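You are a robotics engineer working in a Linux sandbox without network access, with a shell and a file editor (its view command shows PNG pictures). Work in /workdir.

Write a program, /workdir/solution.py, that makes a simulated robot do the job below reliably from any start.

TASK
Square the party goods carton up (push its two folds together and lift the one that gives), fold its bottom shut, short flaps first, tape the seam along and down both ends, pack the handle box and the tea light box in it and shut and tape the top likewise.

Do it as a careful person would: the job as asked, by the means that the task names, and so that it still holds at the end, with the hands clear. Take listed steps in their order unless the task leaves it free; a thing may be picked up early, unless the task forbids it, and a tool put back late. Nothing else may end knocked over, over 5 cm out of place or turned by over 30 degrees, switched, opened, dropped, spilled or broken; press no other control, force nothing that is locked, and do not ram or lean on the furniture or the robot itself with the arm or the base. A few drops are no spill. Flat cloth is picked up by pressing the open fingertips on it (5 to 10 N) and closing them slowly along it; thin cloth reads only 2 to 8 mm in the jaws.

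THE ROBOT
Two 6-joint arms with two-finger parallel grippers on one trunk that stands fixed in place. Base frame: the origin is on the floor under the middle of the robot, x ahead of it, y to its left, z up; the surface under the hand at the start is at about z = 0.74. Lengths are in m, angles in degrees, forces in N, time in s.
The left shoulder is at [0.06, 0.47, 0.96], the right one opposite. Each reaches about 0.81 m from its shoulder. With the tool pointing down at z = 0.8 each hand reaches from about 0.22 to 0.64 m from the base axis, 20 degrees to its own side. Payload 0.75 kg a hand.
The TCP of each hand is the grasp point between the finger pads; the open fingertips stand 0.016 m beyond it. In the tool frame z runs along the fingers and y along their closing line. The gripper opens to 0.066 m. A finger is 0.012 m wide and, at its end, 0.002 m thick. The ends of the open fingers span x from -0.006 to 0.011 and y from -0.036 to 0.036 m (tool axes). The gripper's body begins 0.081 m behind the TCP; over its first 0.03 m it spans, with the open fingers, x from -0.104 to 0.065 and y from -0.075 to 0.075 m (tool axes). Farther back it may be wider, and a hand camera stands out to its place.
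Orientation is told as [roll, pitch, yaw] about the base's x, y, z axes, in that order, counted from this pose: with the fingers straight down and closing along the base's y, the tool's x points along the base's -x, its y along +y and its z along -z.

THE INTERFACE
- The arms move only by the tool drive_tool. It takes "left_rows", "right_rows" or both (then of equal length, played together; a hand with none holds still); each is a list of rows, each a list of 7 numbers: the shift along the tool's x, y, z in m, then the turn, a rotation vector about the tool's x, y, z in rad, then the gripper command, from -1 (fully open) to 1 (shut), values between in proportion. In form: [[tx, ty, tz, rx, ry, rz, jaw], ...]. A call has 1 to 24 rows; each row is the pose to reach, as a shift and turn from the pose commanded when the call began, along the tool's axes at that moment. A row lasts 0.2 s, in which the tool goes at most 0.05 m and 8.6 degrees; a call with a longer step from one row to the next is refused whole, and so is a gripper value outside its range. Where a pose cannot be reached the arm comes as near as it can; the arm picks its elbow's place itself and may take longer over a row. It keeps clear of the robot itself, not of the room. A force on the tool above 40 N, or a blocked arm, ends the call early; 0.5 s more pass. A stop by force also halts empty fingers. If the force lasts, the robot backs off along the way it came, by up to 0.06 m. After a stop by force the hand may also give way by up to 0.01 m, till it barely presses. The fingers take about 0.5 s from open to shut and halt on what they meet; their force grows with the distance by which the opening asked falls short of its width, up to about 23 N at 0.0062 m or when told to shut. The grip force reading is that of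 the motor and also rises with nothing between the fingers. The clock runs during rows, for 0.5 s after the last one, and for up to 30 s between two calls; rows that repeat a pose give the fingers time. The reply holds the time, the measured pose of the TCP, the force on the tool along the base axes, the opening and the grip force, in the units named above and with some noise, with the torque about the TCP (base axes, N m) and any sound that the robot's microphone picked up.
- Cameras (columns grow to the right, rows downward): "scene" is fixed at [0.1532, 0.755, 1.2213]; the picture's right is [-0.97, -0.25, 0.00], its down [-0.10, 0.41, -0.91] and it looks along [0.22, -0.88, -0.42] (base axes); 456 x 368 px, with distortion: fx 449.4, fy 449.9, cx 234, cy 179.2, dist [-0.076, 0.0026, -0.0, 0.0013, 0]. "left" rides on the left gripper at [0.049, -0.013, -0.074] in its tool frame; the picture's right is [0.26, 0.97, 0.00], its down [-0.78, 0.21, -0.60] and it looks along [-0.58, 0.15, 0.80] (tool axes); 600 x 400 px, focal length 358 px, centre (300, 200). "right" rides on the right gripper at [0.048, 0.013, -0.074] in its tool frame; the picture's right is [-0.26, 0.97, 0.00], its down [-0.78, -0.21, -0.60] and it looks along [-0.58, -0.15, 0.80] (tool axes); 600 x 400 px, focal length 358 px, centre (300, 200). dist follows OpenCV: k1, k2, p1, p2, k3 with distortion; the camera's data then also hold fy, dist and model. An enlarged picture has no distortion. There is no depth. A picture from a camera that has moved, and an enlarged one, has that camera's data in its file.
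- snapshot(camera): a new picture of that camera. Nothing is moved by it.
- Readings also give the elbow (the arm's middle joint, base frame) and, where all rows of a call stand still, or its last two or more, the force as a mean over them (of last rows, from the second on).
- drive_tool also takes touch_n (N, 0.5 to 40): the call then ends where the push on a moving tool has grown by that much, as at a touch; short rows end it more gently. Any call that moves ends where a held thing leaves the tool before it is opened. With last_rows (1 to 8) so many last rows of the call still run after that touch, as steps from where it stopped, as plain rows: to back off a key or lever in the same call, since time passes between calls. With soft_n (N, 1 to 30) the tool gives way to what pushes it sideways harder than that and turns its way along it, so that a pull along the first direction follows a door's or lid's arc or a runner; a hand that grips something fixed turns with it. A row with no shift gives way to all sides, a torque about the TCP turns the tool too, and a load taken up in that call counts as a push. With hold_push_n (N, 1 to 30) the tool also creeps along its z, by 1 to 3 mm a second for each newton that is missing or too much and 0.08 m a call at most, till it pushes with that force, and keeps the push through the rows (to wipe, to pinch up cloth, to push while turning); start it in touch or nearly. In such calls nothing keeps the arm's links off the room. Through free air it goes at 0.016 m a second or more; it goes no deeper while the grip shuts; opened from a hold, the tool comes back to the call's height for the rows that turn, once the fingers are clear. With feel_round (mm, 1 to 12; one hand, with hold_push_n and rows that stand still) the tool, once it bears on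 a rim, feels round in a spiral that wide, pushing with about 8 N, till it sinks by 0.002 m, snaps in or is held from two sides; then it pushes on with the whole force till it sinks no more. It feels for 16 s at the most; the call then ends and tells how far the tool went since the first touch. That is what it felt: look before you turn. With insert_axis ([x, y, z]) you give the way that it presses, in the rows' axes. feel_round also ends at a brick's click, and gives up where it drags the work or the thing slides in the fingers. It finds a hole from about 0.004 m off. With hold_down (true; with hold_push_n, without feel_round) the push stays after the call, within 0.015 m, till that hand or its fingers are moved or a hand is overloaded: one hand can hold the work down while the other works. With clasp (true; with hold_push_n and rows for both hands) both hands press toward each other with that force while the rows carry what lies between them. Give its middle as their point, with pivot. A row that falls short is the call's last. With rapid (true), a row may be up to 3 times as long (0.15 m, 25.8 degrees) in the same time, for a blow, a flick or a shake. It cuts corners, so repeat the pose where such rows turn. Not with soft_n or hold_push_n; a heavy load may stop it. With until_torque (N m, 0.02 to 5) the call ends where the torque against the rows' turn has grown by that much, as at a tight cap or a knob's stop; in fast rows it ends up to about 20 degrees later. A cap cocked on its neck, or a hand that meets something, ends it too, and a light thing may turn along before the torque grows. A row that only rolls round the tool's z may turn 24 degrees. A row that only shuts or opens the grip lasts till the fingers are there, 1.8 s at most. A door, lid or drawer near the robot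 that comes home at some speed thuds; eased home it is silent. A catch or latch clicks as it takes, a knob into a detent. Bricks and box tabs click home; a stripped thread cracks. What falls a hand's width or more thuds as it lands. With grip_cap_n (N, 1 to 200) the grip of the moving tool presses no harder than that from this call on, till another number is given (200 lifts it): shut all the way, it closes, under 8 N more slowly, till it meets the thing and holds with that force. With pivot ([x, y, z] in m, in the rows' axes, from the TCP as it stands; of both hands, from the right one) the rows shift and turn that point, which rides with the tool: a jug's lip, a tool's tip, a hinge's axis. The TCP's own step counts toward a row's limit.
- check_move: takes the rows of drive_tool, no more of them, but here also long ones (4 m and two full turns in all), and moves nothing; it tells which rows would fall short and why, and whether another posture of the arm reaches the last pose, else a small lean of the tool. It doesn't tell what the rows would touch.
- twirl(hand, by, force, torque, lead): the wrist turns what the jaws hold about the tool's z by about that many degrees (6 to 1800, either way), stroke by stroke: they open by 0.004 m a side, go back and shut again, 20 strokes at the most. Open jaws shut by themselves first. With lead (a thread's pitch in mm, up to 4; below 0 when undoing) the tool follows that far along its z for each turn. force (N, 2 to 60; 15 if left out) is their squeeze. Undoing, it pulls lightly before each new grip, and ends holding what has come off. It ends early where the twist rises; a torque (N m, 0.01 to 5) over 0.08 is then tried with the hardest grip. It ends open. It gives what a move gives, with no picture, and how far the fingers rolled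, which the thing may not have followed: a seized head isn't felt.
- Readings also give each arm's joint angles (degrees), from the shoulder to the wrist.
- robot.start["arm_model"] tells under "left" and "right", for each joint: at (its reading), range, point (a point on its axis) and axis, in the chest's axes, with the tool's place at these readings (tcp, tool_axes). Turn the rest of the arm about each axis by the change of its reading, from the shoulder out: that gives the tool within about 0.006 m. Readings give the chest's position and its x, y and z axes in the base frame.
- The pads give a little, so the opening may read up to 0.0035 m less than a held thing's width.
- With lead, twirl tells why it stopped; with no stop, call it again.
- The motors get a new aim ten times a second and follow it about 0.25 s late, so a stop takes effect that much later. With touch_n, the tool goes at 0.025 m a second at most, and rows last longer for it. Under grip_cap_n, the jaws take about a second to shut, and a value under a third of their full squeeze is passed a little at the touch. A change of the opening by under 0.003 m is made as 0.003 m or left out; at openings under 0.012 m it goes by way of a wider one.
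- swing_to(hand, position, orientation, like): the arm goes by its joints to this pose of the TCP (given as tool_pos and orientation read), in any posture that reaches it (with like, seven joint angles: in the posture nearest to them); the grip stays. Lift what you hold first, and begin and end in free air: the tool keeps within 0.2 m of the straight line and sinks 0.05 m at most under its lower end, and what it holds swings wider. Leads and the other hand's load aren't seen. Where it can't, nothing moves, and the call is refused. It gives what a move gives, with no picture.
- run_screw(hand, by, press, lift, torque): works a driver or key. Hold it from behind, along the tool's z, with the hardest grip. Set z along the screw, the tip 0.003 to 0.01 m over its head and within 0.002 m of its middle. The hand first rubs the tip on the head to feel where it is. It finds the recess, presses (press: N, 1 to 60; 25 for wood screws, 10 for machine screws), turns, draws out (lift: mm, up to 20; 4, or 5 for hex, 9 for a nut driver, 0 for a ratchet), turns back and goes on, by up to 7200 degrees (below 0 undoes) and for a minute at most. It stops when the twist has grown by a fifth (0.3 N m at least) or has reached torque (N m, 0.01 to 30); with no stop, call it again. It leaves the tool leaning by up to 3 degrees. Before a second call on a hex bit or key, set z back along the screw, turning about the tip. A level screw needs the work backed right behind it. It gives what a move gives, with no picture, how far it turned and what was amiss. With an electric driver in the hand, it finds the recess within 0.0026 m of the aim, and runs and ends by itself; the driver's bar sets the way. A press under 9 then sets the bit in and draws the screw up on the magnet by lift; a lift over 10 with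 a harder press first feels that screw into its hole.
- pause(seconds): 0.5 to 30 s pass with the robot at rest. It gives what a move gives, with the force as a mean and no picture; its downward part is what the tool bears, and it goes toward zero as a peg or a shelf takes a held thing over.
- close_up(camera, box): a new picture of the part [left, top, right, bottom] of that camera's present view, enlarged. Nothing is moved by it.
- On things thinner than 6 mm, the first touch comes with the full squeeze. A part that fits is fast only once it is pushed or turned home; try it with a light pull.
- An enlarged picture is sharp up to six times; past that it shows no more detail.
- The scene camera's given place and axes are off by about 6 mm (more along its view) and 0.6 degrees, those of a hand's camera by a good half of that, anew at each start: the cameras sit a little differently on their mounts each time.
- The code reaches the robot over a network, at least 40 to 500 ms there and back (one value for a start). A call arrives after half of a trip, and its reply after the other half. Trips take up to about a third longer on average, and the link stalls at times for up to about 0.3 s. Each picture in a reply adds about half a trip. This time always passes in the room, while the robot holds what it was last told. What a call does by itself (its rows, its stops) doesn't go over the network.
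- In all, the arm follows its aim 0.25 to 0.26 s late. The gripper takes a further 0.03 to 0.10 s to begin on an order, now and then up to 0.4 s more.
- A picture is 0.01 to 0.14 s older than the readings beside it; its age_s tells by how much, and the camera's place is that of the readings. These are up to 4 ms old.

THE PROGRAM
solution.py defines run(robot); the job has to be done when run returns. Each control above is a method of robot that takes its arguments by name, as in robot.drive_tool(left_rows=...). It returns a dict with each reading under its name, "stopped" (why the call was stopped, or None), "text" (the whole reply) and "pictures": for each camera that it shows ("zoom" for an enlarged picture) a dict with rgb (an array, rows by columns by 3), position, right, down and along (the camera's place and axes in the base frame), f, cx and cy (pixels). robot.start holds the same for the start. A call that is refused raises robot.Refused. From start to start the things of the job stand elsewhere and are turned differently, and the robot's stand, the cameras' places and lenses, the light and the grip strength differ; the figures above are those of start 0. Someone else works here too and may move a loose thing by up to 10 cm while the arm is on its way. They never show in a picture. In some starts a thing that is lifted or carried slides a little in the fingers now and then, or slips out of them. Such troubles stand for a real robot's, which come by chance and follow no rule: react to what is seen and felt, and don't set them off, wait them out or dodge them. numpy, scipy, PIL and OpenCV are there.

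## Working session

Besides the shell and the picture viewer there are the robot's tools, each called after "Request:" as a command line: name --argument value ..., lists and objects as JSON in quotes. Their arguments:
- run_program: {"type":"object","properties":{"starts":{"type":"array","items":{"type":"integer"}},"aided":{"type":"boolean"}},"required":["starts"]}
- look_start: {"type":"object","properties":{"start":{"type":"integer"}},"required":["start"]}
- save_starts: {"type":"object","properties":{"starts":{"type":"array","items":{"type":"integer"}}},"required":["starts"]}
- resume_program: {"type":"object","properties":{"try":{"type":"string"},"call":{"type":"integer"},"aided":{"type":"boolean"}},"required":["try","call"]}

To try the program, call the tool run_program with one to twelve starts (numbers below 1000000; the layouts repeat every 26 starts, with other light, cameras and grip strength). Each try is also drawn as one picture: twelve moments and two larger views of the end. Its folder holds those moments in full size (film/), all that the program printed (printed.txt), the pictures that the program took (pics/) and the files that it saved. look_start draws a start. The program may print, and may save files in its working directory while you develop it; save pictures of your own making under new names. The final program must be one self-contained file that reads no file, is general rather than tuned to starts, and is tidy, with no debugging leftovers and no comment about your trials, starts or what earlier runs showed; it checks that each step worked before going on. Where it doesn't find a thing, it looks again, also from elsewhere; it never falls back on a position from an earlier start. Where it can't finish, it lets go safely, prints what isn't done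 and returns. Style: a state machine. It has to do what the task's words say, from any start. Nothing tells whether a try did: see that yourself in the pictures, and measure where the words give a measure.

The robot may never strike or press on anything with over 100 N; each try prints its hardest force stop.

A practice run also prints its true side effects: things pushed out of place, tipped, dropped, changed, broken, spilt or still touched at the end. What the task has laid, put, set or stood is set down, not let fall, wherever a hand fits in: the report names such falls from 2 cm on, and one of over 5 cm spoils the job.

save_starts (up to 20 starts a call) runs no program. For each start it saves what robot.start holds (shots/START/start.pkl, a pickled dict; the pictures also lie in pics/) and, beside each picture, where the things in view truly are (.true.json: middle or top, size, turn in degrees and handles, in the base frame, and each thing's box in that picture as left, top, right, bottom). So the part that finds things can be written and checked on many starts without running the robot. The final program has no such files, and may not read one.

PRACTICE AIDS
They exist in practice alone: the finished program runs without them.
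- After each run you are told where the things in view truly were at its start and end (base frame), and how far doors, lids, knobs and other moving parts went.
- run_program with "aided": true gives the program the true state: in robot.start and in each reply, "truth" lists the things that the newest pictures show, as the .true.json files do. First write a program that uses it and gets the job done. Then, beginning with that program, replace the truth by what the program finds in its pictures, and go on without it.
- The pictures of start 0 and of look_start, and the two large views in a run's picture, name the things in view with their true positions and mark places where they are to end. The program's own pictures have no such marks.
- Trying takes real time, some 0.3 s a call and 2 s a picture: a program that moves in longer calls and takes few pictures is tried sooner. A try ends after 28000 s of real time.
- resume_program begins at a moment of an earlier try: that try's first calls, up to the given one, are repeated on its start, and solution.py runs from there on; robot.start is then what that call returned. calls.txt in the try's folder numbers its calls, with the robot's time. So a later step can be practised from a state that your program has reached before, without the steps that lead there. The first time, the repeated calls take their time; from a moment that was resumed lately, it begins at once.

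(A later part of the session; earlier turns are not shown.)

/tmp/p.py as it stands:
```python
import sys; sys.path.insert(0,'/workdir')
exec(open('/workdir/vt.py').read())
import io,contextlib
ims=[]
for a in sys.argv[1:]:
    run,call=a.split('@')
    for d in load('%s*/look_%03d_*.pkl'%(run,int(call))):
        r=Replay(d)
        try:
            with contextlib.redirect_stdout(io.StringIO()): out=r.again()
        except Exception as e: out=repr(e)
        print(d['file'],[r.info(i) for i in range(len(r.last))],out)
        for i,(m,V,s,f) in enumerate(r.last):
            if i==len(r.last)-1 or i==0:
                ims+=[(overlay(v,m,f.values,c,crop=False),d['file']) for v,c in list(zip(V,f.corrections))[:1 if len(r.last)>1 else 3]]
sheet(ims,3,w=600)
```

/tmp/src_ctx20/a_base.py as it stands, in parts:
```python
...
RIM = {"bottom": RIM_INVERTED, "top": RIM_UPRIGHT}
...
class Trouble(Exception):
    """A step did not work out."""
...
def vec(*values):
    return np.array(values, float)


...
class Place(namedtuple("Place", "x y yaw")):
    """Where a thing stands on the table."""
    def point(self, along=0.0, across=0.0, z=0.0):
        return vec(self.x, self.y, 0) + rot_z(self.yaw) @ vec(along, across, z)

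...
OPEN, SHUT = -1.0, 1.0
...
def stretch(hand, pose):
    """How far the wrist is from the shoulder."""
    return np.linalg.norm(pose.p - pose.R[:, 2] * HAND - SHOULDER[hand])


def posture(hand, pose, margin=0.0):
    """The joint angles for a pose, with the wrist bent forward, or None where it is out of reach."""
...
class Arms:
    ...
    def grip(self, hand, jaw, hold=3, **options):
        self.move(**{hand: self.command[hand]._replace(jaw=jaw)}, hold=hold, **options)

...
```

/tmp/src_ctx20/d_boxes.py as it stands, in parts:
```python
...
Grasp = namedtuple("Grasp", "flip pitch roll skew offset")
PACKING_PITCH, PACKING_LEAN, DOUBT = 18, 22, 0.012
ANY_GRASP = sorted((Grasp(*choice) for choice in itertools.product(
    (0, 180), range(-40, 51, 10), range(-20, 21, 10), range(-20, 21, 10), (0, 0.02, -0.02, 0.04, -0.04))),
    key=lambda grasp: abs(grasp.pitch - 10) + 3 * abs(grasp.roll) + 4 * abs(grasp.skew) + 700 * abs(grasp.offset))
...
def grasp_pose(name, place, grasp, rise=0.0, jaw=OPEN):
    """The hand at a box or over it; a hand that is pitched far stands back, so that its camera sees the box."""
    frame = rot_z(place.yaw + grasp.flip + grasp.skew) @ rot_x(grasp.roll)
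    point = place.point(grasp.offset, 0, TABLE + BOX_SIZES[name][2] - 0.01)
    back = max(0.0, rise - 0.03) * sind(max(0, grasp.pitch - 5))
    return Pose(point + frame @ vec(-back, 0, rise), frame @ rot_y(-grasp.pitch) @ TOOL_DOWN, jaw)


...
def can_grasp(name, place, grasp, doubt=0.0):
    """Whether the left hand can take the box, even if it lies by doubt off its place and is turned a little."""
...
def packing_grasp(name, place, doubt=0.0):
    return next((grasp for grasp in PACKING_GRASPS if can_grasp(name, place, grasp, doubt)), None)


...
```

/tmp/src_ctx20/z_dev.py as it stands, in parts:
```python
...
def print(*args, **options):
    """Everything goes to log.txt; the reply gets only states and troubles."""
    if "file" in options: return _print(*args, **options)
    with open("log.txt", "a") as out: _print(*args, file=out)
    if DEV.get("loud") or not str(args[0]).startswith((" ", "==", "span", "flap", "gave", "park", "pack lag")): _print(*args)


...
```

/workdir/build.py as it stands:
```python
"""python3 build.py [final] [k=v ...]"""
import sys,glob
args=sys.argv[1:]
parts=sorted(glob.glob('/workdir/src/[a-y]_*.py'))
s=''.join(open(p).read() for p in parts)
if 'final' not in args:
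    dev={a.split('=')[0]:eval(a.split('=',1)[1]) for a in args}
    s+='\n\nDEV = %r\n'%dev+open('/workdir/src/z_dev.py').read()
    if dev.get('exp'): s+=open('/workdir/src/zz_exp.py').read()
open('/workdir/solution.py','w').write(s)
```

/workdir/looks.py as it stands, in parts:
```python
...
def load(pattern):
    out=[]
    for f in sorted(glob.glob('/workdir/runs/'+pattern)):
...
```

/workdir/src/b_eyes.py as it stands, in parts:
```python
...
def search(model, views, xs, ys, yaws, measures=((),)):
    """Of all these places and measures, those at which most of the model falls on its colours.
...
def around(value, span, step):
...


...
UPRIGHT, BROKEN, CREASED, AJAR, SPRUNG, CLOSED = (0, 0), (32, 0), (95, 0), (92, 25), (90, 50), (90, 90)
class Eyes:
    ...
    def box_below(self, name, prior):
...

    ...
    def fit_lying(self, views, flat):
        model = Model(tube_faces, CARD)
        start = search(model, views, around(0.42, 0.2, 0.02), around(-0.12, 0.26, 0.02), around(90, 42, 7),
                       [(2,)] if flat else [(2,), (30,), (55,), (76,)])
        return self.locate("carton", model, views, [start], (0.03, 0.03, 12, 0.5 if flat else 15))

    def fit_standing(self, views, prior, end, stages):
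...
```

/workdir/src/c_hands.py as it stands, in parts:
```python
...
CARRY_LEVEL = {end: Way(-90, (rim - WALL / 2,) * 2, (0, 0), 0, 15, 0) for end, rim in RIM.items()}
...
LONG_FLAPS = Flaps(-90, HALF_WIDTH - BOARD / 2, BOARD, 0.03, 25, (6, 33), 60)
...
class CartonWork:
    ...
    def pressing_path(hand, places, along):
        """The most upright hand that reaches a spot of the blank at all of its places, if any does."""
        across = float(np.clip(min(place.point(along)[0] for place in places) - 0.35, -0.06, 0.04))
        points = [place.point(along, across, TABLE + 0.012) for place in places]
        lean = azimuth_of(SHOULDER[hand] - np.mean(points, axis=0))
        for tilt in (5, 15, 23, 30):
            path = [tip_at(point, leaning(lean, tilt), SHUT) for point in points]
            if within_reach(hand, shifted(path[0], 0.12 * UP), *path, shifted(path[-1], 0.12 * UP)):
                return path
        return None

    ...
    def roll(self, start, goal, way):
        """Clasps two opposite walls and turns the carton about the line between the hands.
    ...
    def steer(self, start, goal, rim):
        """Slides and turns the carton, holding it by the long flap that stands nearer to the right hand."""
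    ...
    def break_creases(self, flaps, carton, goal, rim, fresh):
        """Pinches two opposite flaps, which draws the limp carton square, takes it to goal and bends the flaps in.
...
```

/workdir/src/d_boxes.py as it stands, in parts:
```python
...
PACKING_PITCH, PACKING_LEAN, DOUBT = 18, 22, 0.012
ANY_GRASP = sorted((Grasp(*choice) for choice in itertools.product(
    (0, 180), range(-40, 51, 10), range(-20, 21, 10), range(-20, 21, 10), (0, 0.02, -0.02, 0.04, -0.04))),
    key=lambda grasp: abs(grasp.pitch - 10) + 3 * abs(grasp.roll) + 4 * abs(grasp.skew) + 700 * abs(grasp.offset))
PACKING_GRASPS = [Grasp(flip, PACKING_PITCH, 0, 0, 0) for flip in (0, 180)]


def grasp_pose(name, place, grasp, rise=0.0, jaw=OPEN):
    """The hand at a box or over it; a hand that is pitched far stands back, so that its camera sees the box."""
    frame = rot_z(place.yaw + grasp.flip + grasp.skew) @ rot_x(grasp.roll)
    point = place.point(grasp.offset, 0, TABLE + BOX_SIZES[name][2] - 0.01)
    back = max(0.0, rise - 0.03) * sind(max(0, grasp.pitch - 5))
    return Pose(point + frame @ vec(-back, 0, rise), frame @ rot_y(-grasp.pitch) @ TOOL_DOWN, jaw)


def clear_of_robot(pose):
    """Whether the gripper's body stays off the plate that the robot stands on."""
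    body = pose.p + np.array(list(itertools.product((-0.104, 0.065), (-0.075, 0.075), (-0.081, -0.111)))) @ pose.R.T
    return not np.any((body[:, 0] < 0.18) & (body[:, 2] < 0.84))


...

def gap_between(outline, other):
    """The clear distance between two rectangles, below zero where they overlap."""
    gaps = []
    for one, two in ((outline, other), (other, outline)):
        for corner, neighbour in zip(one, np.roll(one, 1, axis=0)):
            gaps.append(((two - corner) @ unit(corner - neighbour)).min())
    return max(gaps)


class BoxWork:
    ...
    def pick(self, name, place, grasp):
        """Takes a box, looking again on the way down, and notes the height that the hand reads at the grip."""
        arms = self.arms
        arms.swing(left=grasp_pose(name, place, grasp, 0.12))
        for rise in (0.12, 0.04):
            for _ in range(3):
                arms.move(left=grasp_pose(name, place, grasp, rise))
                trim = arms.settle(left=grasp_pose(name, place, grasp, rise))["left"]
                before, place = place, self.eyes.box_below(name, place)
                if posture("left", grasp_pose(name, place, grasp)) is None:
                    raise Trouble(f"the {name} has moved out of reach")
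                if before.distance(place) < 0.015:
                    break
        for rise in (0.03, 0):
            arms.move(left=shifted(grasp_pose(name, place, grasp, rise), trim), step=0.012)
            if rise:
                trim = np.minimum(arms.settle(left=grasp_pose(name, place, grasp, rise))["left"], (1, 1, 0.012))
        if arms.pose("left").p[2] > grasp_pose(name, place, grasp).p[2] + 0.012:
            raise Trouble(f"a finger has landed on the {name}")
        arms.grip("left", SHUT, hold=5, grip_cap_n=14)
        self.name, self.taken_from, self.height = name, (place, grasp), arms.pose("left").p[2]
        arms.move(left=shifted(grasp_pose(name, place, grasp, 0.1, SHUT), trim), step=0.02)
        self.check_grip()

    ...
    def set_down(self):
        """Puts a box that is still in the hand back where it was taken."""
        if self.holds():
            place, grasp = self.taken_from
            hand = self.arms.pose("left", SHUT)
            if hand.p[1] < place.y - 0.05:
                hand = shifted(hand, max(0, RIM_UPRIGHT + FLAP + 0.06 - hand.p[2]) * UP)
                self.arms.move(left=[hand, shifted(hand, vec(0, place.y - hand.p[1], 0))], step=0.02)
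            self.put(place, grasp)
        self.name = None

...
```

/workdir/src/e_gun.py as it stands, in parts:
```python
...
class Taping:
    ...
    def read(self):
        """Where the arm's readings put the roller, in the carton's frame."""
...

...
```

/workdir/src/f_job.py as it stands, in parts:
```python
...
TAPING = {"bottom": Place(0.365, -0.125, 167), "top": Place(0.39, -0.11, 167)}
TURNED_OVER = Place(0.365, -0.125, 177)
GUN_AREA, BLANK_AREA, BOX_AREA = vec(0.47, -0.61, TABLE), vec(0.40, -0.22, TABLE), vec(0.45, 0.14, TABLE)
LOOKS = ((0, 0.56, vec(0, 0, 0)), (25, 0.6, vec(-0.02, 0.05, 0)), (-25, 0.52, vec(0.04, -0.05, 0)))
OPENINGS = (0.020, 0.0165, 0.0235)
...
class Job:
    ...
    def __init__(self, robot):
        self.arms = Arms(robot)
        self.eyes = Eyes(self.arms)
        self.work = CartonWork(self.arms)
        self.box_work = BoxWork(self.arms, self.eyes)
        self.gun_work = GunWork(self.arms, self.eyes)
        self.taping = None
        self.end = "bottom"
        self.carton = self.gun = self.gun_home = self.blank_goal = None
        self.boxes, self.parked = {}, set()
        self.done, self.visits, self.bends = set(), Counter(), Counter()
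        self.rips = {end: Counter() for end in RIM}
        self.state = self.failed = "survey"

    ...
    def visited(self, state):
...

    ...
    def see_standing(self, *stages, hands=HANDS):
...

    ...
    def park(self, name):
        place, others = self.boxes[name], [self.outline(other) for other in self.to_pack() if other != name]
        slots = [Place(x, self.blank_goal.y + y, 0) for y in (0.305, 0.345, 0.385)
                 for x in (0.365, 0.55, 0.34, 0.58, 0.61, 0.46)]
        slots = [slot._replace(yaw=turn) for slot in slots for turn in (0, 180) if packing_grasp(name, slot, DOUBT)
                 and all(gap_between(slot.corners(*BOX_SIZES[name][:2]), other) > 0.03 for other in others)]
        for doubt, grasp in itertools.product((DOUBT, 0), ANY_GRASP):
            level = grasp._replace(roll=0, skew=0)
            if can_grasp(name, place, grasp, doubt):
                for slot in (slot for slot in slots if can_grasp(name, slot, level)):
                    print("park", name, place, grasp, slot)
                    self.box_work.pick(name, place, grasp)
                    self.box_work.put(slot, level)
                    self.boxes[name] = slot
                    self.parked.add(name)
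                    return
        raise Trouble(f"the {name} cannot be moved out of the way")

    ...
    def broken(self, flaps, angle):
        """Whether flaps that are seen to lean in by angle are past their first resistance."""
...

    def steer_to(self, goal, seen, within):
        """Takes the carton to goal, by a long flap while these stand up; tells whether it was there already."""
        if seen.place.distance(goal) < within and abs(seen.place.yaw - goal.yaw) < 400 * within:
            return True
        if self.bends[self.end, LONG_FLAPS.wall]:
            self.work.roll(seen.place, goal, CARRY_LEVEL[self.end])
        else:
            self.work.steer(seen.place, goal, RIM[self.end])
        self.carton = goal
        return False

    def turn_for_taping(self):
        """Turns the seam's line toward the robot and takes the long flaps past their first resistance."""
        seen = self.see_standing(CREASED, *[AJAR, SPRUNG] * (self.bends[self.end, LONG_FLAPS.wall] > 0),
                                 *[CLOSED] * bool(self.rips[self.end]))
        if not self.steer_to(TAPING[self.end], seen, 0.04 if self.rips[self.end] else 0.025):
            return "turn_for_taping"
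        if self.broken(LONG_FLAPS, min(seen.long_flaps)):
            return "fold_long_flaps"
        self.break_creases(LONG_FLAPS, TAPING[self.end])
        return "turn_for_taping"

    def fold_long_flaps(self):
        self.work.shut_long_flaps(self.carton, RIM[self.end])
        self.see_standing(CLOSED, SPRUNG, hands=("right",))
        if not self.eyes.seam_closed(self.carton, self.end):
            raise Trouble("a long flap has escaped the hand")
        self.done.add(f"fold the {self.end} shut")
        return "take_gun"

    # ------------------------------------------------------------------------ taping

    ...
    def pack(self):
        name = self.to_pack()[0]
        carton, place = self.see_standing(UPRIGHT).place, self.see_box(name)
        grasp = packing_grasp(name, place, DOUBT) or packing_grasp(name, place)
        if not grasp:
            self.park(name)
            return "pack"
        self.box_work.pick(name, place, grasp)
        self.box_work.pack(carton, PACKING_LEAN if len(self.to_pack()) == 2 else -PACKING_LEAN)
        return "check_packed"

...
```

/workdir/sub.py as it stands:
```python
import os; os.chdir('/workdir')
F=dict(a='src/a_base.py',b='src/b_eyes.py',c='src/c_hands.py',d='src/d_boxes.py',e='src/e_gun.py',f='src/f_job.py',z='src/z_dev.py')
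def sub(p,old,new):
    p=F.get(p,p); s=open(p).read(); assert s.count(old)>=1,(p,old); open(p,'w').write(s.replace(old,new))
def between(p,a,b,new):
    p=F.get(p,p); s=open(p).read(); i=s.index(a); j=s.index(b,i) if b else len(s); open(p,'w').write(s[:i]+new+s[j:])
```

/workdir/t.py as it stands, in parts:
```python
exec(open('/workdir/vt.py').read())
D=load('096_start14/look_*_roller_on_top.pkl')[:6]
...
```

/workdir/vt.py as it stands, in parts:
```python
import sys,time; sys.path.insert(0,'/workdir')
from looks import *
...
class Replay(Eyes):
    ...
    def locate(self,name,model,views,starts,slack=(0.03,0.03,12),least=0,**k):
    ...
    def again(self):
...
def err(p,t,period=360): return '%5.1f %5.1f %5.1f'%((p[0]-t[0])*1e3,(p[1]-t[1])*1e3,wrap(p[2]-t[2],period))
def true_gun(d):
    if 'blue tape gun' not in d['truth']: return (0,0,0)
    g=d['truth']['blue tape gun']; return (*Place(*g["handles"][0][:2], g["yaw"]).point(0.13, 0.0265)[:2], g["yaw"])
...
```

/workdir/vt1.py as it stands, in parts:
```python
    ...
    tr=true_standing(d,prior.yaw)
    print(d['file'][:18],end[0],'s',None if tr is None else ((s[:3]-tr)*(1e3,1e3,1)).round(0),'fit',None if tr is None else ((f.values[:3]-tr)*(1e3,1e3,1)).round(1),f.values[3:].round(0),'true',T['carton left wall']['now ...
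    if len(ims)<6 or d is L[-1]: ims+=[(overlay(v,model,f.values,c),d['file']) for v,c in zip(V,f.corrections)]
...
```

```bash
cd /workdir && cat > /tmp/e2.py <<'E'
import sys; sys.path.insert(0,'/workdir')
from sub import *
sub('c','- 0.35, -0.06, 0.04))','- 0.35, -0.09, 0.04))')
between('f','    def steer_to(self','    def fold_long_flaps(self):','''    def steer_to(self, goal, seen, within):
        """Takes the carton to goal, by a long flap while these stand up; tells whether it was there already.

        The hands truly lie a little off their readings, so each further go aims past the goal by what the last missed.
        """
        aim, goes = self.steered.pop(goal, (goal, 0))
        miss, within = vec(*goal) - seen.place, within * (1 + 0.15 * goes)
        if math.hypot(*miss[:2]) < within and abs(miss[2]) < 400 * within:
            return True
        if goes:
            aim = Place(*(vec(*goal) + np.clip(vec(*aim) - goal + 0.7 * miss, -MOST_PAST, MOST_PAST)))
        if self.bends[self.end, LONG_FLAPS.wall]:
            self.work.roll(seen.place, aim, CARRY_LEVEL[self.end])
        else:
            self.work.steer(seen.place, aim, RIM[self.end])
        self.carton, self.steered[goal] = aim, (aim, goes + 1)
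        return False

    def turn_for_taping(self):
        """Turns the seam's line toward the robot and takes the long flaps past their first resistance."""
        bends = self.bends[self.end, LONG_FLAPS.wall]
        seen = self.see_standing(CREASED, *[AJAR, SPRUNG] * (bends > 0), *[CLOSED] * bool(self.rips[self.end]))
        self.bends[self.end, LONG_FLAPS.wall] = max(bends, int(max(seen.long_flaps) > 22))
        if not self.steer_to(TAPING[self.end], seen, 0.04 if self.rips[self.end] else 0.025):
            return "turn_for_taping"
        if self.broken(LONG_FLAPS, min(seen.long_flaps)):
            return "fold_long_flaps"
        self.break_creases(LONG_FLAPS, TAPING[self.end])
        return "turn_for_taping"

''')
sub('f','TURNED_OVER = Place(0.365, -0.125, 177)\n','TURNED_OVER = Place(0.365, -0.125, 177)\nMOST_PAST = vec(0.015, 0.015, 8)\n')
sub('f','self.boxes, self.parked = {}, set()','self.boxes, self.parked, self.steered = {}, set(), {}')
# boxes
sub('f','''        for doubt, grasp in itertools.product((DOUBT, 0), ANY_GRASP):
''','''        for grasp, doubt in PARKING_GRASPS:
''')
sub('f','''        grasp = packing_grasp(name, place, DOUBT) or packing_grasp(name, place)
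        if not grasp:
            self.park(name)
            return "pack"
''','''        self.visits[self.end, name] += 1
        grasp = packing_grasp(name, place, DOUBT) or (self.visited(name) < 3 and packing_grasp(name, place))
        if not grasp:
            self.park(name)
            self.visits[self.end, name] = 0
            return "pack"
''')
between('d','ANY_GRASP = sorted(','def grasp_pose(','''PACKING_GRASPS = [Grasp(flip, PACKING_PITCH, 0, 0, 0) for flip in (0, 180)]


def awkwardness(choice):
    """How poor a grasp is, together with the doubt about the box's place that it allows for."""
    grasp, doubt = choice
    return (abs(grasp.pitch - 10) + 3 * abs(grasp.roll) + 4 * abs(grasp.skew) + 700 * abs(grasp.offset)
            - 1800 * doubt + 150 * (doubt == 0))


PARKING_GRASPS = sorted(((Grasp(*choice), doubt) for doubt in (2 * DOUBT, DOUBT, 0) for choice in itertools.product(
    (0, 180), range(-40, 51, 10), range(-20, 21, 10), range(-20, 21, 10), (0, 0.02, -0.02, 0.04, -0.04))),
    key=awkwardness)


''')
sub('d','''def gap_between(''','''def reachable(name, place, grasp):
    """The box's place, shifted along the box as little as is needed for the hand to get there."""
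    for along in (0, -0.008, 0.008, -0.016, 0.016):
        near = Place(*place.point(along)[:2], place.yaw)
        if posture("left", grasp_pose(name, near, grasp)) is not None and stretch("left", grasp_pose(name, near, grasp)) < 0.602:
            return near
    raise Trouble(f"the {name} lies out of reach")


def gap_between(''')
sub('d','''                before, place = place, self.eyes.box_below(name, place)
                if posture("left", grasp_pose(name, place, grasp)) is None:
                    raise Trouble(f"the {name} has moved out of reach")
''','''                before, place = place, reachable(name, self.eyes.box_below(name, place), grasp)
''')
sub('d','''        """Puts a box that is still in the hand back where it was taken."""
''','''        """Puts a box that is still in the hand back where it was taken."""
        if self.name:
            self.arms.grip("left", SHUT, hold=5)
''')
E
python3 /tmp/e2.py && python3 build.py troubles=8 && cat > /tmp/ev4.py <<'E'
exec(open('/workdir/vt.py').read())
D=load('13[24]*/look_*_gun_below.pkl'); n=0
for d in D:
    r=Replay(d)
    try: p=r.again()
    except Exception as e: print(d['file'],repr(e)); continue
    g=d['truth'].get('blue tape gun')
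    if not g: continue
    t=(*Place(*g["handles"][0][:2], g["yaw"]).point(0.13, 0.0265)[:2], g["yaw"]); n+=1
    s=max(l[3].support for l in r.last)
    if s<0.8 or math.hypot(p.x-t[0],p.y-t[1])>0.018: print(d['file'],err(p,t,360),'%.2f'%s,'blue tape gun' in d['fresh'])
print(n)
E
python3 /tmp/ev4.py; cat > /tmp/t1.py <<'E'
exec(open('/workdir/vt.py').read())
import time
for name,place in (('tea light box',Place(0.519,0.067,-23.7)),('tea light box',Place(0.6,0.05,80)),('handle box',Place(0.383,0.095,75))):
    t=time.time()
    print(next(((g,d) for g,d in PARKING_GRASPS if can_grasp(name,place,g,d)),None),time.time()-t)
E
python3 /tmp/t1.py
```

```text
49Traceback (most recent call last):
  File "/tmp/t1.py", line 5, in <module>
    print(next(((g,d) for g,d in PARKING_GRASPS if can_grasp(name,place,g,d)),None),time.time()-t)
                                 ^^^^^^^^^^^^^^
NameError: name 'PARKING_GRASPS' is not defined
```

```bash
cd /workdir && head -12 vt.py; sed -i '1s/.*/exec(open("\/workdir\/solution.py").read().split("DEV ONLY")[0])/' /tmp/t1.py; python3 /tmp/t1.py; ls runs/134_start63/look*gun_below*; python3 /tmp/p.py 134_start63@591 134_start63@662 | cut -c1-250
```

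```text
import sys,time; sys.path.insert(0,'/workdir')
from looks import *
exec(open('/workdir/src/a_base.py').read()+open('/workdir/src/b_eyes.py').read())
np.set_printoptions(precision=3,suppress=True,linewidth=200)
def views_of(d,cams=('left','right','scene')):
    return [View(d['pictures'][c], vec(*d['hands'][c][0]) if c!='scene' else None) for c in cams if c in d['pictures']]
PAL=dict(mat=(0,160,0),card=(200,160,110),tape=(255,200,0),orange=(255,80,0),purple=(170,0,255),blue=(0,90,255),light=(255,255,255),dark=(40,40,40))
def classes(v): return sum(s[...,None]*np.array(PAL[k]) for k,s in v.shares.items())
def overlay(v,model,values,corr,crop=True):
    faces=placed(model,values); edges=edge_spots(faces,np.ptp(faces[:, 0], axis=0).max()/60)
    keep,n,off,sharp=find_outline(v,v.evidence(model.colours),faces,edges,corr,6)
    px=v.project(spots(faces,edges[0][keep],edges[1][keep]),corr)
(Grasp(flip=0, pitch=20, roll=0, skew=0, offset=0), 0.024) 0.0020563602447509766
(Grasp(flip=180, pitch=30, roll=20, skew=10, offset=0.04), 0.012) 0.3102293014526367
(Grasp(flip=0, pitch=10, roll=0, skew=0, offset=0), 0.024) 0.001050710678100586
runs/134_start63/look_238_gun_below.pkl
runs/134_start63/look_345_gun_below.pkl
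runs/134_start63/look_591_gun_below.pkl
runs/134_start63/look_662_gun_below.pkl
runs/134_start63/look_675_gun_below.pkl
runs/134_start63/look_687_gun_below.pkl
134_start63/look_591_gun_below ['sup 0.87 [46] spr [ 6.7 10.3  3. ] rot [1.7] sw [0.5] ds [-7.  7.  2.]'] Place(x=np.float64(0.43414560079058456), y=np.float64(-0.5401330756332944), yaw=np.float64(6.657231105547195))
134_start63/look_662_gun_below ['sup 0.91 [50] spr [ 6.6 10.3  3. ] rot [2.1] sw [0.5] ds [-4.  9.  3.]'] Place(x=np.float64(0.4308470328489734), y=np.float64(-0.546329658312534), yaw=np.float64(3.4138333198053408))
```

```bash
cd /workdir && for s in 63 64 67; do grep -B6 -A8 "is not seen" runs/134_start$s/log.txt | grep -A14 -B1 "top pack" | grep "\] box\|not seen" | cut -c1-150; echo; done; grep -B12 -A3 "not between the hands" runs/134_start62/log.txt | cut -c1-170; grep raise_fold runs/134_start62/trace.txt | head -24 | cut -c1-150
```

```text
   [435] boxes t(564 269 4.2)err(15 -8 0.2) sup 0.90
   [440] box_below t(551 278 0.9)err(2 1 -3.1) sup 0.94 0.94
   [444] box_below t(548 284 0.3)err(-1 7 -3.7) sup 0.94 0.94
   [448] box_below UNSEEN sup 0.00 0.00
pack: the tea light box is not seen
take_gun: the tape gun is not seen

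   [358] boxes h(574 200 -2.0)err(-8 -14 -1.0) sup 0.95
   [362] box_below h(583 215 0.5)err(1 1 1.5) sup 0.97 0.97
   [366] box_below h(585 215 0.1)err(3 1 1.1) sup 0.94 0.94
   [369] box_below UNSEEN sup 0.50 0.00
pack: the handle box is not seen

   [401] boxes t(355 267 6.0)err(-9 -4 -1.0) sup 0.94
   [405] box_below t(369 272 1.7)err(5 1 -5.3) sup 0.94 0.94
   [408] box_below UNSEEN sup 0.04 0.00
pack: the tea light box is not seen

   [65] lying (409 -105 84.6)err(-3 4 -0.4) open 2  sup 0.95
== [71] bottom place_blank t=111
   [75] lying (392 -93 88.9)err(-4 3 -0.1) open 2 lw=2 sup 0.94
== [75] bottom square_up t=114
span 0.0122
gave 0.02093232038691406
== [98] bottom stand_up t=159
   [102] lying (389 -81 86.9)err(-4 17 -1.1) open 39 lw=65 sup 0.68
== [102] bottom place_blank t=162
   [106] lying (387 -79 87.0)err(-6 19 -1.0) open 40 lw=65 sup 0.70
== [106] bottom square_up t=166
span -0.1158
   !! ('the carton is not between the hands',) [('square_up', 1889), ('raise_fold', 1036), ('check_clasp', 1119)]
square_up: the carton is not between the hands
== [124] bottom recover t=193
   left [ 0.3883 -0.0934  0.7571] [54.5, 63.4, 0.0, 47.8, 23.9, 48.3, 38.7] [-10.3, 27.1, 3.0] 0.0
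   right [ 0.3722 -0.4029  0.7581] [-6.1, 25.8, 0.0, 129.8, 52.6, 38.9, -48.3] [-2.7, -6.3, 9.0] 0.0156
[76] raise_fold:1016 l (395 43 876) d(0 -2 6) F(2 -1 3) w0 r (386 -407 878) d(1 2 4) F(1 -1 3) w21   
[77] raise_fold:1017 l (398 42 768) d(3 -3 8) F(1 -1 3) w0 r (389 -408 768) d(3 2 3) F(-1 -1 4) w21   
[78] raise_fold:1021 l (393 46 745) d(3 -4 9) F(1 -2 3) w0 r (385 -408 752) d(3 2 3) F(-2 0 2) w21   
[79] raise_fold:1021 l (393 46 742) d(3 -4 9) F(0 1 6) w0 r (384 -406 749) d(1 4 3) F(-2 0 3) w21   
[80] raise_fold:1021 l (393 46 742) d(3 -4 12) F(-4 4 11) w0 r (384 -406 746) d(1 3 3) F(-0 -0 3) w21   
[81] raise_fold:1021 r (384 -406 745) d(2 3 5) F(-5 -2 11) w20   
[82] raise_fold:1024 r (384 -406 745) d(6 0 5) F(-1 -3 14) w20   
[83] raise_fold:1031 l (367 23 744) d(-2 -2 3) F(-6 6 2) w0   
[84] raise_fold:1031 l (378 14 744) d(11 13 3) F(-9 20 11) w0   
[85] raise_fold:1031 l (384 12 744) d(17 19 2) F(-12 24 12) w0   
[86] raise_fold:1031 l (386 11 744) d(19 21 2) F(-12 25 12) w0   
[87] raise_fold:1031 l (386 11 744) d(19 22 1) F(-10 24 10) w0   
[88] raise_fold:1039 l (387 12 744) d(30 19 5) F(5 11 11) w0 r (384 -410 745) d(12 -30 4) F(-5 -20 14) w20   
[89] raise_fold:1040 r (382 -410 764) d(5 -27 -6) F(3 -18 -4) w22   
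[90] raise_fold:1048 l (388 13 743) d(22 14 5) F(-0 11 8) w0 r (379 -374 846) d(4 -13 -3) F(1 -8 -1) w24   
[91] raise_fold:1053 l (388 12 743) d(19 10 6) F(1 6 6) w0 r (379 -349 871) d(2 -8 -3) F(-1 -5 -2) w24   
[92] raise_fold:1055 l (390 9 745) d(14 2 8) F(3 1 4) w0   
[93] raise_fold:1056 r (383 -205 905) d(4 -13 -1) F(-5 -9 1) w24   
[94] raise_fold:1057 l (390 10 745) d(5 -1 4) F(3 -1 1) w0 r (383 -205 904) d(2 -7 -0) F(-4 -6 2) w24   
[95] raise_fold:1060 l (387 151 984) d(-3 -1 -9) F(1 -1 -6) w0   
[96] raise_fold:1063 r (384 -118 872) d(-1 3 7) F(-4 -1 6) w25   
[97] raise_fold:1064 r (384 -176 900) d(-0 4 -3) F(6 4 -2) w24   
[98] raise_fold:1065 r (381 -248 1025) d(-1 1 -7) F(1 1 -4) w24   
[107] raise_fold:1016 l (395 56 876) d(1 -3 6) F(1 -1 2) w0 r (373 -392 878) d(2 2 4) F(1 -0 2) w17   
```

```bash
cd /workdir && python3 /tmp/p.py 134_start62@102 134_start63@448 134_start64@369 134_start67@408 | cut -c1-250; grep -A6 "^== \[124" runs/134_start62/log.txt | cut -c1-150; grep -h "\] lying" runs/13[24]*/log.txt | grep -v "open [0-5] " | cut -c1-120
```

```text
134_start62/look_102_lying ['sup 0.68 [201, 215, 83] spr [4.6 4.1 0.7] rot [4.1 7.3 1.3] sw [-0.2  0.4  1.7] ds [-11.  -1.  -3.]'] (Place(x=np.float64(0.38851141835197517), y=np.float64(-0.0805674375856614), yaw=np.float64(86.88617129042737)), np.flo
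134_start63/look_448_box_below ['sup 0.00 [0] spr [30. 30. 12.] rot [0.] sw [0.] ds [0. 0. 0.]'] Place(x=np.float64(0.5077503633330926), y=np.float64(0.24421122896495548), yaw=np.float64(-11.670378912281574))
134_start64/look_369_box_below ['sup 0.50 [64] spr [7.6 5.2 3.1] rot [5.5] sw [0.2] ds [  9. -16.   2.]'] Place(x=np.float64(0.5639932581135886), y=np.float64(0.1593385869325619), yaw=np.float64(-9.637223315099698))
134_start67/look_408_box_below ['sup 0.04 [4] spr [10.6  6.6 11.3] rot [0.3] sw [-0.] ds [  4. -12.  -2.]'] Place(x=np.float64(0.3532883834257904), y=np.float64(0.21927600617691068), yaw=np.float64(11.512462586879815))
== [124] bottom recover t=193
   left [ 0.3883 -0.0934  0.7571] [54.5, 63.4, 0.0, 47.8, 23.9, 48.3, 38.7] [-10.3, 27.1, 3.0] 0.0
   right [ 0.3722 -0.4029  0.7581] [-6.1, 25.8, 0.0, 129.8, 52.6, 38.9, -48.3] [-2.7, -6.3, 9.0] 0.0156
== [132] bottom place_blank t=212
   [136] lying (395 -205 88.1)err(-8 5 2.1) open 65 lw=68 sup 0.80
== [136] bottom stand_up t=214
   [140] lying (405 -207 88.7)err(2 3 2.7) open 50 lw=68 sup 0.72
   [105] lying (390 -131 91.8)err(5 -5 -0.2) open 69 lw=69 sup 0.87
   [108] lying (382 -100 90.0)err(-7 2 -0.0) open 77 lw=77 sup 0.86
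   [110] lying (393 -95 85.8)err(-6 -4 0.8) open 72 lw=72 sup 0.94
   [91] lying (397 8 89.6)err(-1 -6 0.6) open 70 lw=70 sup 0.89
   [176] lying (381 -98 93.3)err(-7 -5 0.3) open 74 lw=73 sup 0.90
   [105] lying (398 -123 83.7)err(9 -9 -0.3) open 78 lw=80 sup 0.77
   [99] lying (389 -128 91.9)err(6 -8 0.9) open 68 lw=69 sup 0.78
   [136] lying (389 -112 91.3)err(-8 -2 0.3) open 78 lw=78 sup 0.92
   [182] lying (394 -134 87.7)err(-1 1 1.7) open 72 lw=73 sup 0.80
   [107] lying (375 -116 94.1)err(0 -5 0.1) open 69 lw=68 sup 0.85
   [102] lying (389 -81 86.9)err(-4 17 -1.1) open 39 lw=65 sup 0.68
   [106] lying (387 -79 87.0)err(-6 19 -1.0) open 40 lw=65 sup 0.70
   [136] lying (395 -205 88.1)err(-8 5 2.1) open 65 lw=68 sup 0.80
   [140] lying (405 -207 88.7)err(2 3 2.7) open 50 lw=68 sup 0.72
   [121] lying (394 -90 93.9)err(14 -10 1.9) open 70 lw=74 sup 0.72
   [90] lying (350 -62 108.0)err(3 -6 -1.0) open 63 lw=63 sup 0.91
   [102] lying (393 -73 93.4)err(7 -17 0.4) open 63 lw=68 sup 0.75
   [94] lying (438 -14 67.5)err(-3 -1 0.5) open 74 lw=73 sup 0.87
```

View /workdir/view/a.png

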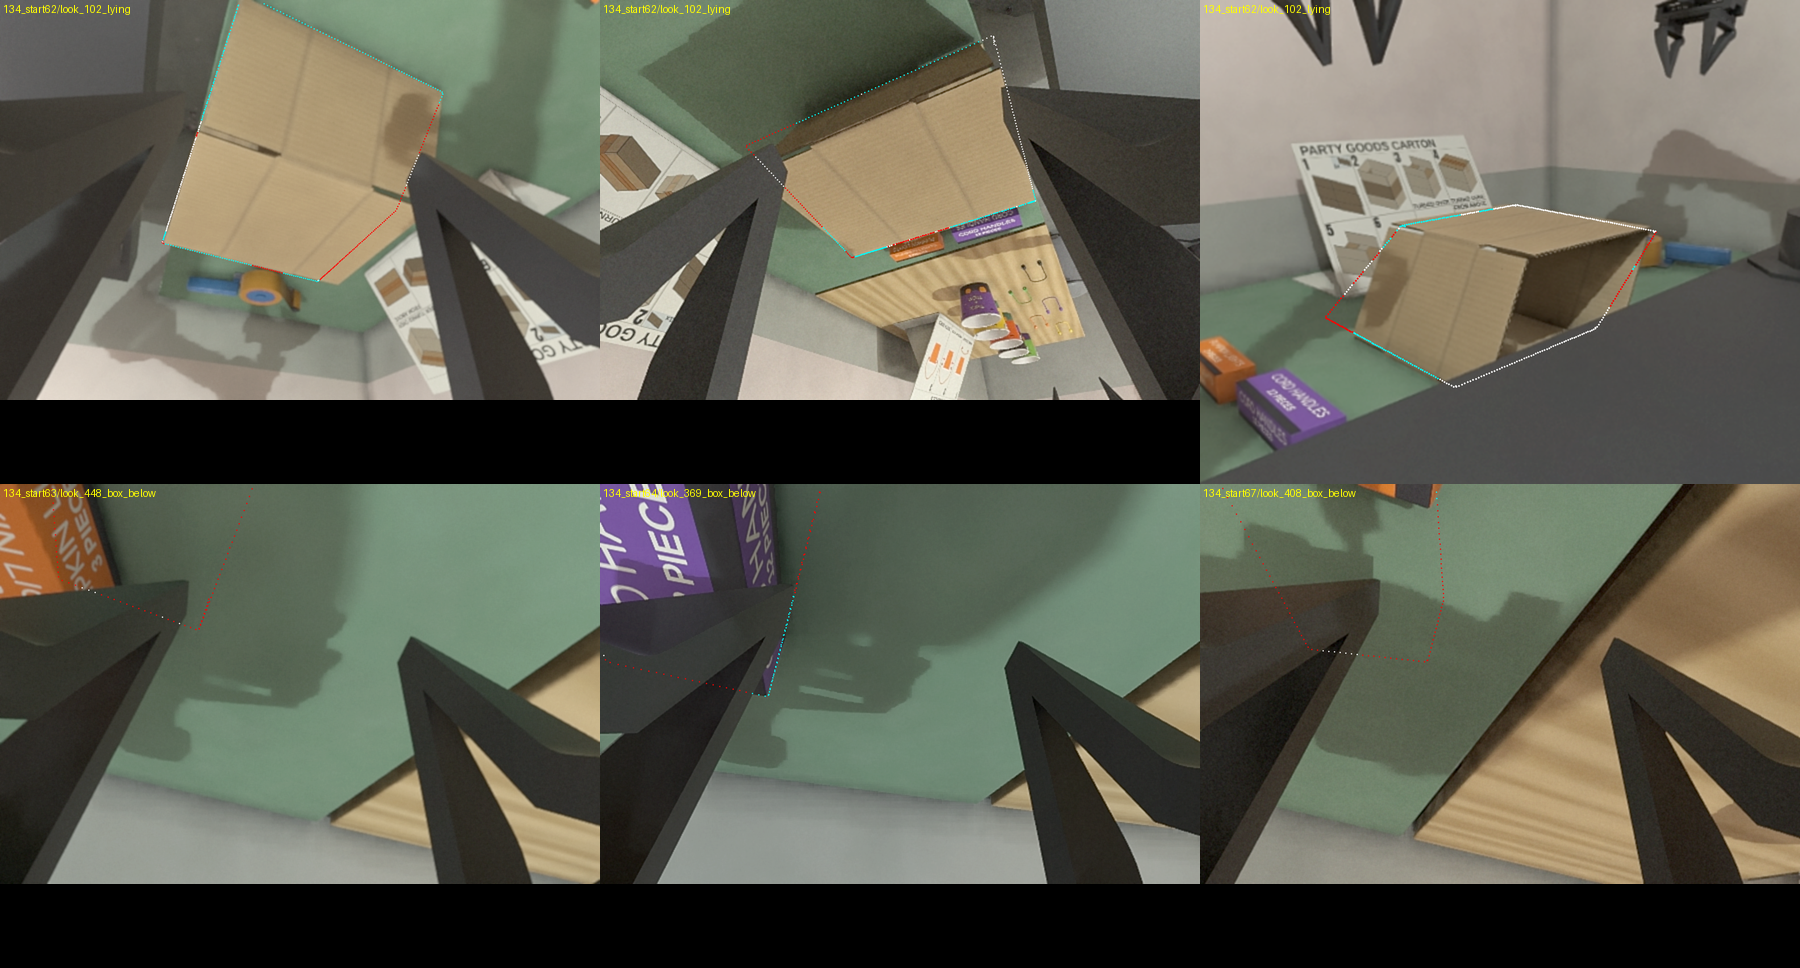

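```bash
cd /workdir && cat > /tmp/e3.py <<'E'
import sys; sys.path.insert(0,'/workdir')
from sub import *
sub('b','''        start = search(model, views, around(0.42, 0.2, 0.02), around(-0.12, 0.26, 0.02), around(90, 42, 7),
                       [(2,)] if flat else [(2,), (30,), (55,), (76,)])
        return self.locate("carton", model, views, [start], (0.03, 0.03, 12, 0.5 if flat else 15))
''','''        starts = [search(model, views, around(0.42, 0.2, 0.02), around(-0.12, 0.26, 0.02), around(90, 42, 7),
                         [(opening,)]) for opening in ((2,) if flat else (2, 35, 62, 76))]
        return self.locate("carton", model, views, starts, (0.03, 0.03, 12, 0.5 if flat else 15))
''')
E
python3 /tmp/e3.py; cat > /tmp/ev5.py <<'E'
exec(open('/workdir/vt.py').read())
D=[d for d in load('13[24]*/look_*_lying.pkl') if not (d['args'] or [d['options'].get('flat')])[0]]
for d in D:
    r=Replay(d); t=time.time()
    try: p,o=r.again()
    except Exception as e: print(d['file'],repr(e)); continue
    print(d['file'],'%.0f'%o,d['truth'].get('carton left wall',{}).get('now'),['%.2f/%.0f'%(l[3].support,l[3].values[3]) for l in r.last],'%.1fs'%(time.time()-t))
E
python3 /tmp/ev5.py
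```

```text
132_start26/look_105_lying 69 68.8 ['0.87/69'] 1.9s
132_start27/look_108_lying 77 76.6 ['0.86/77'] 1.9s
132_start29/look_110_lying 71 72.5 ['0.94/71'] 2.0s
132_start39/look_091_lying 70 69.5 ['0.89/70'] 1.9s
132_start47/look_176_lying 74 73.1 ['0.90/74'] 1.9s
132_start48/look_105_lying 81 80.0 ['0.79/81'] 2.0s
134_start52/look_099_lying 68 68.6 ['0.80/68'] 1.8s
134_start54/look_136_lying 78 78.0 ['0.92/78'] 1.8s
134_start56/look_182_lying 73 72.6 ['0.86/73'] 1.9s
134_start61/look_107_lying 69 68.5 ['0.85/69'] 1.9s
134_start62/look_102_lying 65 65.0 ['0.87/65'] 1.9s
134_start62/look_106_lying 65 65.0 ['0.89/65'] 1.9s
134_start62/look_136_lying 70 68.3 ['0.94/70'] 1.9s
134_start62/look_140_lying 69 68.3 ['0.90/69'] 1.8s
134_start63/look_121_lying 74 74.3 ['0.85/74'] 1.9s
134_start64/look_090_lying 63 62.9 ['0.91/63'] 1.9s
134_start67/look_102_lying 67 67.7 ['0.86/67'] 1.9s
134_start69/look_094_lying 74 72.8 ['0.88/74'] 2.0s
```

```bash
cd /workdir && python3 build.py troubles=8
```

```text
(no output)
```

Request:
run_program --starts '[79,85,86,91,92,94,96,97,98,99,100,101]' --aided true

```text
start 79: the program crashed; ended at 309 s after 174 calls; force stops 0; side effects: none; picture: runs/135_start79/film.png
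truly, at the start (base frame, m): party goods carton middle [0.396, -0.169, 0.742], turned -83.0 degrees; handle box middle [0.391, 0.161, 0.759], turned -55.0 degrees; party goods carton inside top [0.342, -0.176, 0.828], turned -83.0 degrees; tea light box middle [0.528, 0.097, 0.758], turned 88.0 degrees; party goods carton back wall middle [0.418, -0.338, 0.752], turned to 178.0 degrees (shut 90.0, open 0.0); party goods carton left wall middle [0.392, -0.134, 0.749], turned to 2.0 degrees (shut 90.0, open 0.0); party goods carton back top flap middle [0.521, -0.324, 0.752], turned to 0.0 degrees (shut 90.0, open 0.0); party goods carton back bottom flap middle [0.315, -0.351, 0.752], turned to 0.0 degrees (shut 90.0, open 0.0); party goods carton front top flap middle [0.499, -0.156, 0.742], turned to 0.0 degrees (shut 90.0, open 0.0); party goods carton left top flap middle [0.491, -0.121, 0.749], turned to 0.0 degrees (shut 90.0, open 0.0); party goods carton front bottom flap middle [0.293, -0.182, 0.742], turned to 0.0 degrees (shut 90.0, open 0.0); party goods carton left bottom flap middle [0.293, -0.147, 0.749], turned to 0.0 degrees (shut 90.0, open 0.0); carton leaflet middle [0.781, -0.265, 0.873], turned -87.0 degrees
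truly, at the end (base frame, m): party goods carton middle [0.338, -0.219, 0.886], turned -12.0 degrees; handle box middle [0.361, 0.197, 0.759], turned -2.0 degrees; party goods carton inside top [0.355, -0.134, 0.941], turned -12.0 degrees; tea light box middle [0.53, 0.196, 0.758], turned 178.0 degrees; party goods carton front bottom flap middle [0.338, -0.219, 0.99], turned to -0.4 degrees (shut 90.0, open 0.0); party goods carton back bottom flap middle [0.379, -0.049, 0.99], turned to -1.2 degrees (shut 90.0, open 0.0); party goods carton right bottom flap middle [0.436, -0.149, 0.937], turned to 97.9 degrees (shut 90.0, open 0.0); party goods carton left bottom flap middle [0.28, -0.12, 0.938], turned to 97.6 degrees (shut 90.0, open 0.0); party goods carton right wall middle [0.478, -0.159, 0.886], turned to 87.7 degrees (shut 90.0, open 0.0); party goods carton left wall middle [0.239, -0.11, 0.886], turned to 87.7 degrees (shut 90.0, open 0.0); party goods carton back wall middle [0.379, -0.05, 0.886], turned to 92.3 degrees (shut 90.0, open 0.0); party goods carton front top flap middle [0.338, -0.218, 0.783], turned to 0.9 degrees (shut 90.0, open 0.0); party goods carton right top flap middle [0.477, -0.159, 0.787], turned to -0.0 degrees (shut 90.0, open 0.0); party goods carton left top flap middle [0.239, -0.11, 0.787], turned to 0.0 degrees (shut 90.0, open 0.0); party goods carton back top flap middle [0.379, -0.05, 0.783], turned to 0.5 degrees (shut 90.0, open 0.0)
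truly, parts that move: party goods carton back wall turns from 90 (shut) to 0 (open) degrees: 178 at the start, 47 to 178 on the way, 92.3 at the end; party goods carton left wall turns from 90 (shut) to 0 (open) degrees: 2 at the start, 2 to 133 on the way, 87.7 at the end; party goods carton back top flap turns from 90 (shut) to 0 (open) degrees: 0 at the start, -0.5 to 3.6 on the way, 0.5 at the end; party goods carton back bottom flap turns from 90 (shut) to 0 (open) degrees: 0 at the start, -2.5 to 0.1 on the way, -1.2 at the end; party goods carton front top flap turns from 90 (shut) to 0 (open) degrees: 0 at the start, -0.8 to 1.9 on the way, 0.9 at the end; party goods carton left top flap turns from 90 (shut) to 0 (open) degrees: 0 at the start, 0 to 0 on the way, 0 at the end; party goods carton front bottom flap turns from 90 (shut) to 0 (open) degrees: 0 at the start, -2.7 to 1.1 on the way, -0.4 at the end; party goods carton left bottom flap turns from 90 (shut) to 0 (open) degrees: 0 at the start, 0 to 162.6 on the way, 97.6 at the end
Traceback (most recent call last):
  File "solution.py", line 2324, in run
    pickle.dump(dict(state=job.state, **{k: data(o) for k, o in parts.items()}), open("at_%03d_%s.pkl" % (job.arms.count, job.state), "wb"))
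    ~~~~~~~~~~~^^^^^^^^^^^^^^^^^^^^^^^^^^^^^^^^^^^^^^^^^^^^^^^^^^^^^^^^^^^^^^^^^^^^^^^^^^^^^^^^^^^^^^^^^^^^^^^^^^^^^^^^^^^^^^^^^^^^^^^^^^^^^
_pickle.PicklingError: Can't pickle <class '<run_path>.Place'>: import of module '<run_path>' failed

start 85: the program crashed; ended at 247 s after 145 calls; force stops 0; side effects: none; picture: runs/135_start85/film.png
truly, at the start (base frame, m): party goods carton middle [0.387, -0.025, 0.742], turned -90.0 degrees; handle box middle [0.358, 0.245, 0.759], turned -70.0 degrees; party goods carton inside top [0.332, -0.025, 0.828], turned -90.0 degrees; tea light box middle [0.573, 0.257, 0.758], turned 177.0 degrees; party goods carton left wall middle [0.387, 0.01, 0.749], turned to 2.0 degrees (shut 90.0, open 0.0); party goods carton front bottom flap middle [0.283, -0.024, 0.742], turned to 0.0 degrees (shut 90.0, open 0.0); party goods carton left bottom flap middle [0.287, 0.011, 0.749], turned to 0.0 degrees (shut 90.0, open 0.0); party goods carton back wall middle [0.386, -0.195, 0.752], turned to 178.0 degrees (shut 90.0, open 0.0); party goods carton back bottom flap middle [0.282, -0.194, 0.752], turned to 0.0 degrees (shut 90.0, open 0.0); party goods carton front top flap middle [0.491, -0.025, 0.742], turned to 0.0 degrees (shut 90.0, open 0.0); party goods carton left top flap middle [0.487, 0.01, 0.749], turned to 0.0 degrees (shut 90.0, open 0.0); party goods carton back top flap middle [0.49, -0.195, 0.752], turned to 0.0 degrees (shut 90.0, open 0.0); carton leaflet middle [0.753, -0.084, 0.873], turned -92.0 degrees
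truly, at the end (base frame, m): party goods carton middle [0.327, -0.212, 0.886], turned -13.0 degrees; handle box middle [0.368, 0.28, 0.759], turned 3.0 degrees; party goods carton inside top [0.345, -0.127, 0.941], turned -13.0 degrees; tea light box middle [0.549, 0.278, 0.758], turned -178.0 degrees; party goods carton front bottom flap middle [0.326, -0.213, 0.99], turned to -1.3 degrees (shut 90.0, open 0.0); party goods carton right bottom flap middle [0.427, -0.144, 0.935], turned to 100.6 degrees (shut 90.0, open 0.0); party goods carton back bottom flap middle [0.371, -0.043, 0.99], turned to -1.2 degrees (shut 90.0, open 0.0); party goods carton left bottom flap middle [0.271, -0.112, 0.936], turned to 99.8 degrees (shut 90.0, open 0.0); party goods carton right wall middle [0.468, -0.154, 0.886], turned to 87.7 degrees (shut 90.0, open 0.0); party goods carton left wall middle [0.23, -0.101, 0.886], turned to 87.7 degrees (shut 90.0, open 0.0); party goods carton back wall middle [0.371, -0.044, 0.886], turned to 92.3 degrees (shut 90.0, open 0.0); party goods carton front top flap middle [0.327, -0.211, 0.783], turned to 1.4 degrees (shut 90.0, open 0.0); party goods carton right top flap middle [0.468, -0.155, 0.787], turned to -0.0 degrees (shut 90.0, open 0.0); party goods carton left top flap middle [0.23, -0.101, 0.787], turned to 0.0 degrees (shut 90.0, open 0.0); party goods carton back top flap middle [0.371, -0.044, 0.783], turned to 0.5 degrees (shut 90.0, open 0.0)
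truly, parts that move: party goods carton left wall turns from 90 (shut) to 0 (open) degrees: 2 at the start, 2 to 129 on the way, 87.7 at the end; party goods carton front bottom flap turns from 90 (shut) to 0 (open) degrees: 0 at the start, -10.8 to 1.2 on the way, -1.3 at the end; party goods carton left bottom flap turns from 90 (shut) to 0 (open) degrees: 0 at the start, -3.2 to 163 on the way, 99.8 at the end; party goods carton back wall turns from 90 (shut) to 0 (open) degrees: 178 at the start, 51 to 178 on the way, 92.3 at the end; party goods carton back bottom flap turns from 90 (shut) to 0 (open) degrees: 0 at the start, -12.1 to 0.1 on the way, -1.2 at the end; party goods carton front top flap turns from 90 (shut) to 0 (open) degrees: 0 at the start, -3.7 to 3.9 on the way, 1.4 at the end; party goods carton left top flap turns from 90 (shut) to 0 (open) degrees: 0 at the start, 0 to 0 on the way, 0 at the end; party goods carton back top flap turns from 90 (shut) to 0 (open) degrees: 0 at the start, -1.4 to 7.5 on the way, 0.5 at the end
Traceback (most recent call last):
  File "solution.py", line 2324, in run
    pickle.dump(dict(state=job.state, **{k: data(o) for k, o in parts.items()}), open("at_%03d_%s.pkl" % (job.arms.count, job.state), "wb"))
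    ~~~~~~~~~~~^^^^^^^^^^^^^^^^^^^^^^^^^^^^^^^^^^^^^^^^^^^^^^^^^^^^^^^^^^^^^^^^^^^^^^^^^^^^^^^^^^^^^^^^^^^^^^^^^^^^^^^^^^^^^^^^^^^^^^^^^^^^^
_pickle.PicklingError: Can't pickle <class '<run_path>.Place'>: import of module '<run_path>' failed

start 86: the program crashed; ended at 447 s after 227 calls; force stops 0; side effects: none; picture: runs/135_start86/film.png
truly, at the start (base frame, m): party goods carton middle [0.392, -0.237, 0.742], turned -70.0 degrees; handle box middle [0.399, 0.173, 0.759], turned 160.0 degrees; party goods carton inside top [0.341, -0.255, 0.828], turned -70.0 degrees; tea light box middle [0.487, 0.01, 0.758], turned 166.0 degrees; party goods carton back wall middle [0.45, -0.397, 0.752], turned to 178.0 degrees (shut 90.0, open 0.0); party goods carton left wall middle [0.38, -0.204, 0.749], turned to 2.0 degrees (shut 90.0, open 0.0); party goods carton front bottom flap middle [0.295, -0.272, 0.742], turned to 0.0 degrees (shut 90.0, open 0.0); party goods carton back bottom flap middle [0.352, -0.432, 0.752], turned to 0.0 degrees (shut 90.0, open 0.0); party goods carton left bottom flap middle [0.286, -0.238, 0.749], turned to 0.0 degrees (shut 90.0, open 0.0); party goods carton front top flap middle [0.49, -0.201, 0.742], turned to 0.0 degrees (shut 90.0, open 0.0); party goods carton back top flap middle [0.548, -0.361, 0.752], turned to 0.0 degrees (shut 90.0, open 0.0); party goods carton left top flap middle [0.474, -0.17, 0.749], turned to 0.0 degrees (shut 90.0, open 0.0); carton leaflet middle [0.779, -0.3, 0.873], turned -86.0 degrees
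truly, at the end (base frame, m): party goods carton middle [0.319, -0.216, 0.886], turned -15.0 degrees; handle box middle [0.367, 0.208, 0.759], turned 176.0 degrees; party goods carton inside top [0.34, -0.132, 0.941], turned -15.0 degrees; tea light box middle [0.545, 0.207, 0.758], turned 175.0 degrees; party goods carton front bottom flap middle [0.319, -0.216, 0.99], turned to -0.0 degrees (shut 90.0, open 0.0); party goods carton right bottom flap middle [0.421, -0.151, 0.934], turned to 102.9 degrees (shut 90.0, open 0.0); party goods carton back bottom flap middle [0.369, -0.048, 0.99], turned to -1.1 degrees (shut 90.0, open 0.0); party goods carton left bottom flap middle [0.266, -0.114, 0.934], turned to 102.4 degrees (shut 90.0, open 0.0); party goods carton right wall middle [0.462, -0.163, 0.886], turned to 87.7 degrees (shut 90.0, open 0.0); party goods carton back wall middle [0.369, -0.049, 0.886], turned to 92.3 degrees (shut 90.0, open 0.0); party goods carton left wall middle [0.226, -0.102, 0.886], turned to 87.7 degrees (shut 90.0, open 0.0); party goods carton front top flap middle [0.319, -0.215, 0.783], turned to 1.2 degrees (shut 90.0, open 0.0); party goods carton right top flap middle [0.462, -0.163, 0.787], turned to -0.1 degrees (shut 90.0, open 0.0); party goods carton left top flap middle [0.226, -0.102, 0.787], turned to 0.0 degrees (shut 90.0, open 0.0); party goods carton back top flap middle [0.369, -0.049, 0.783], turned to 0.2 degrees (shut 90.0, open 0.0)
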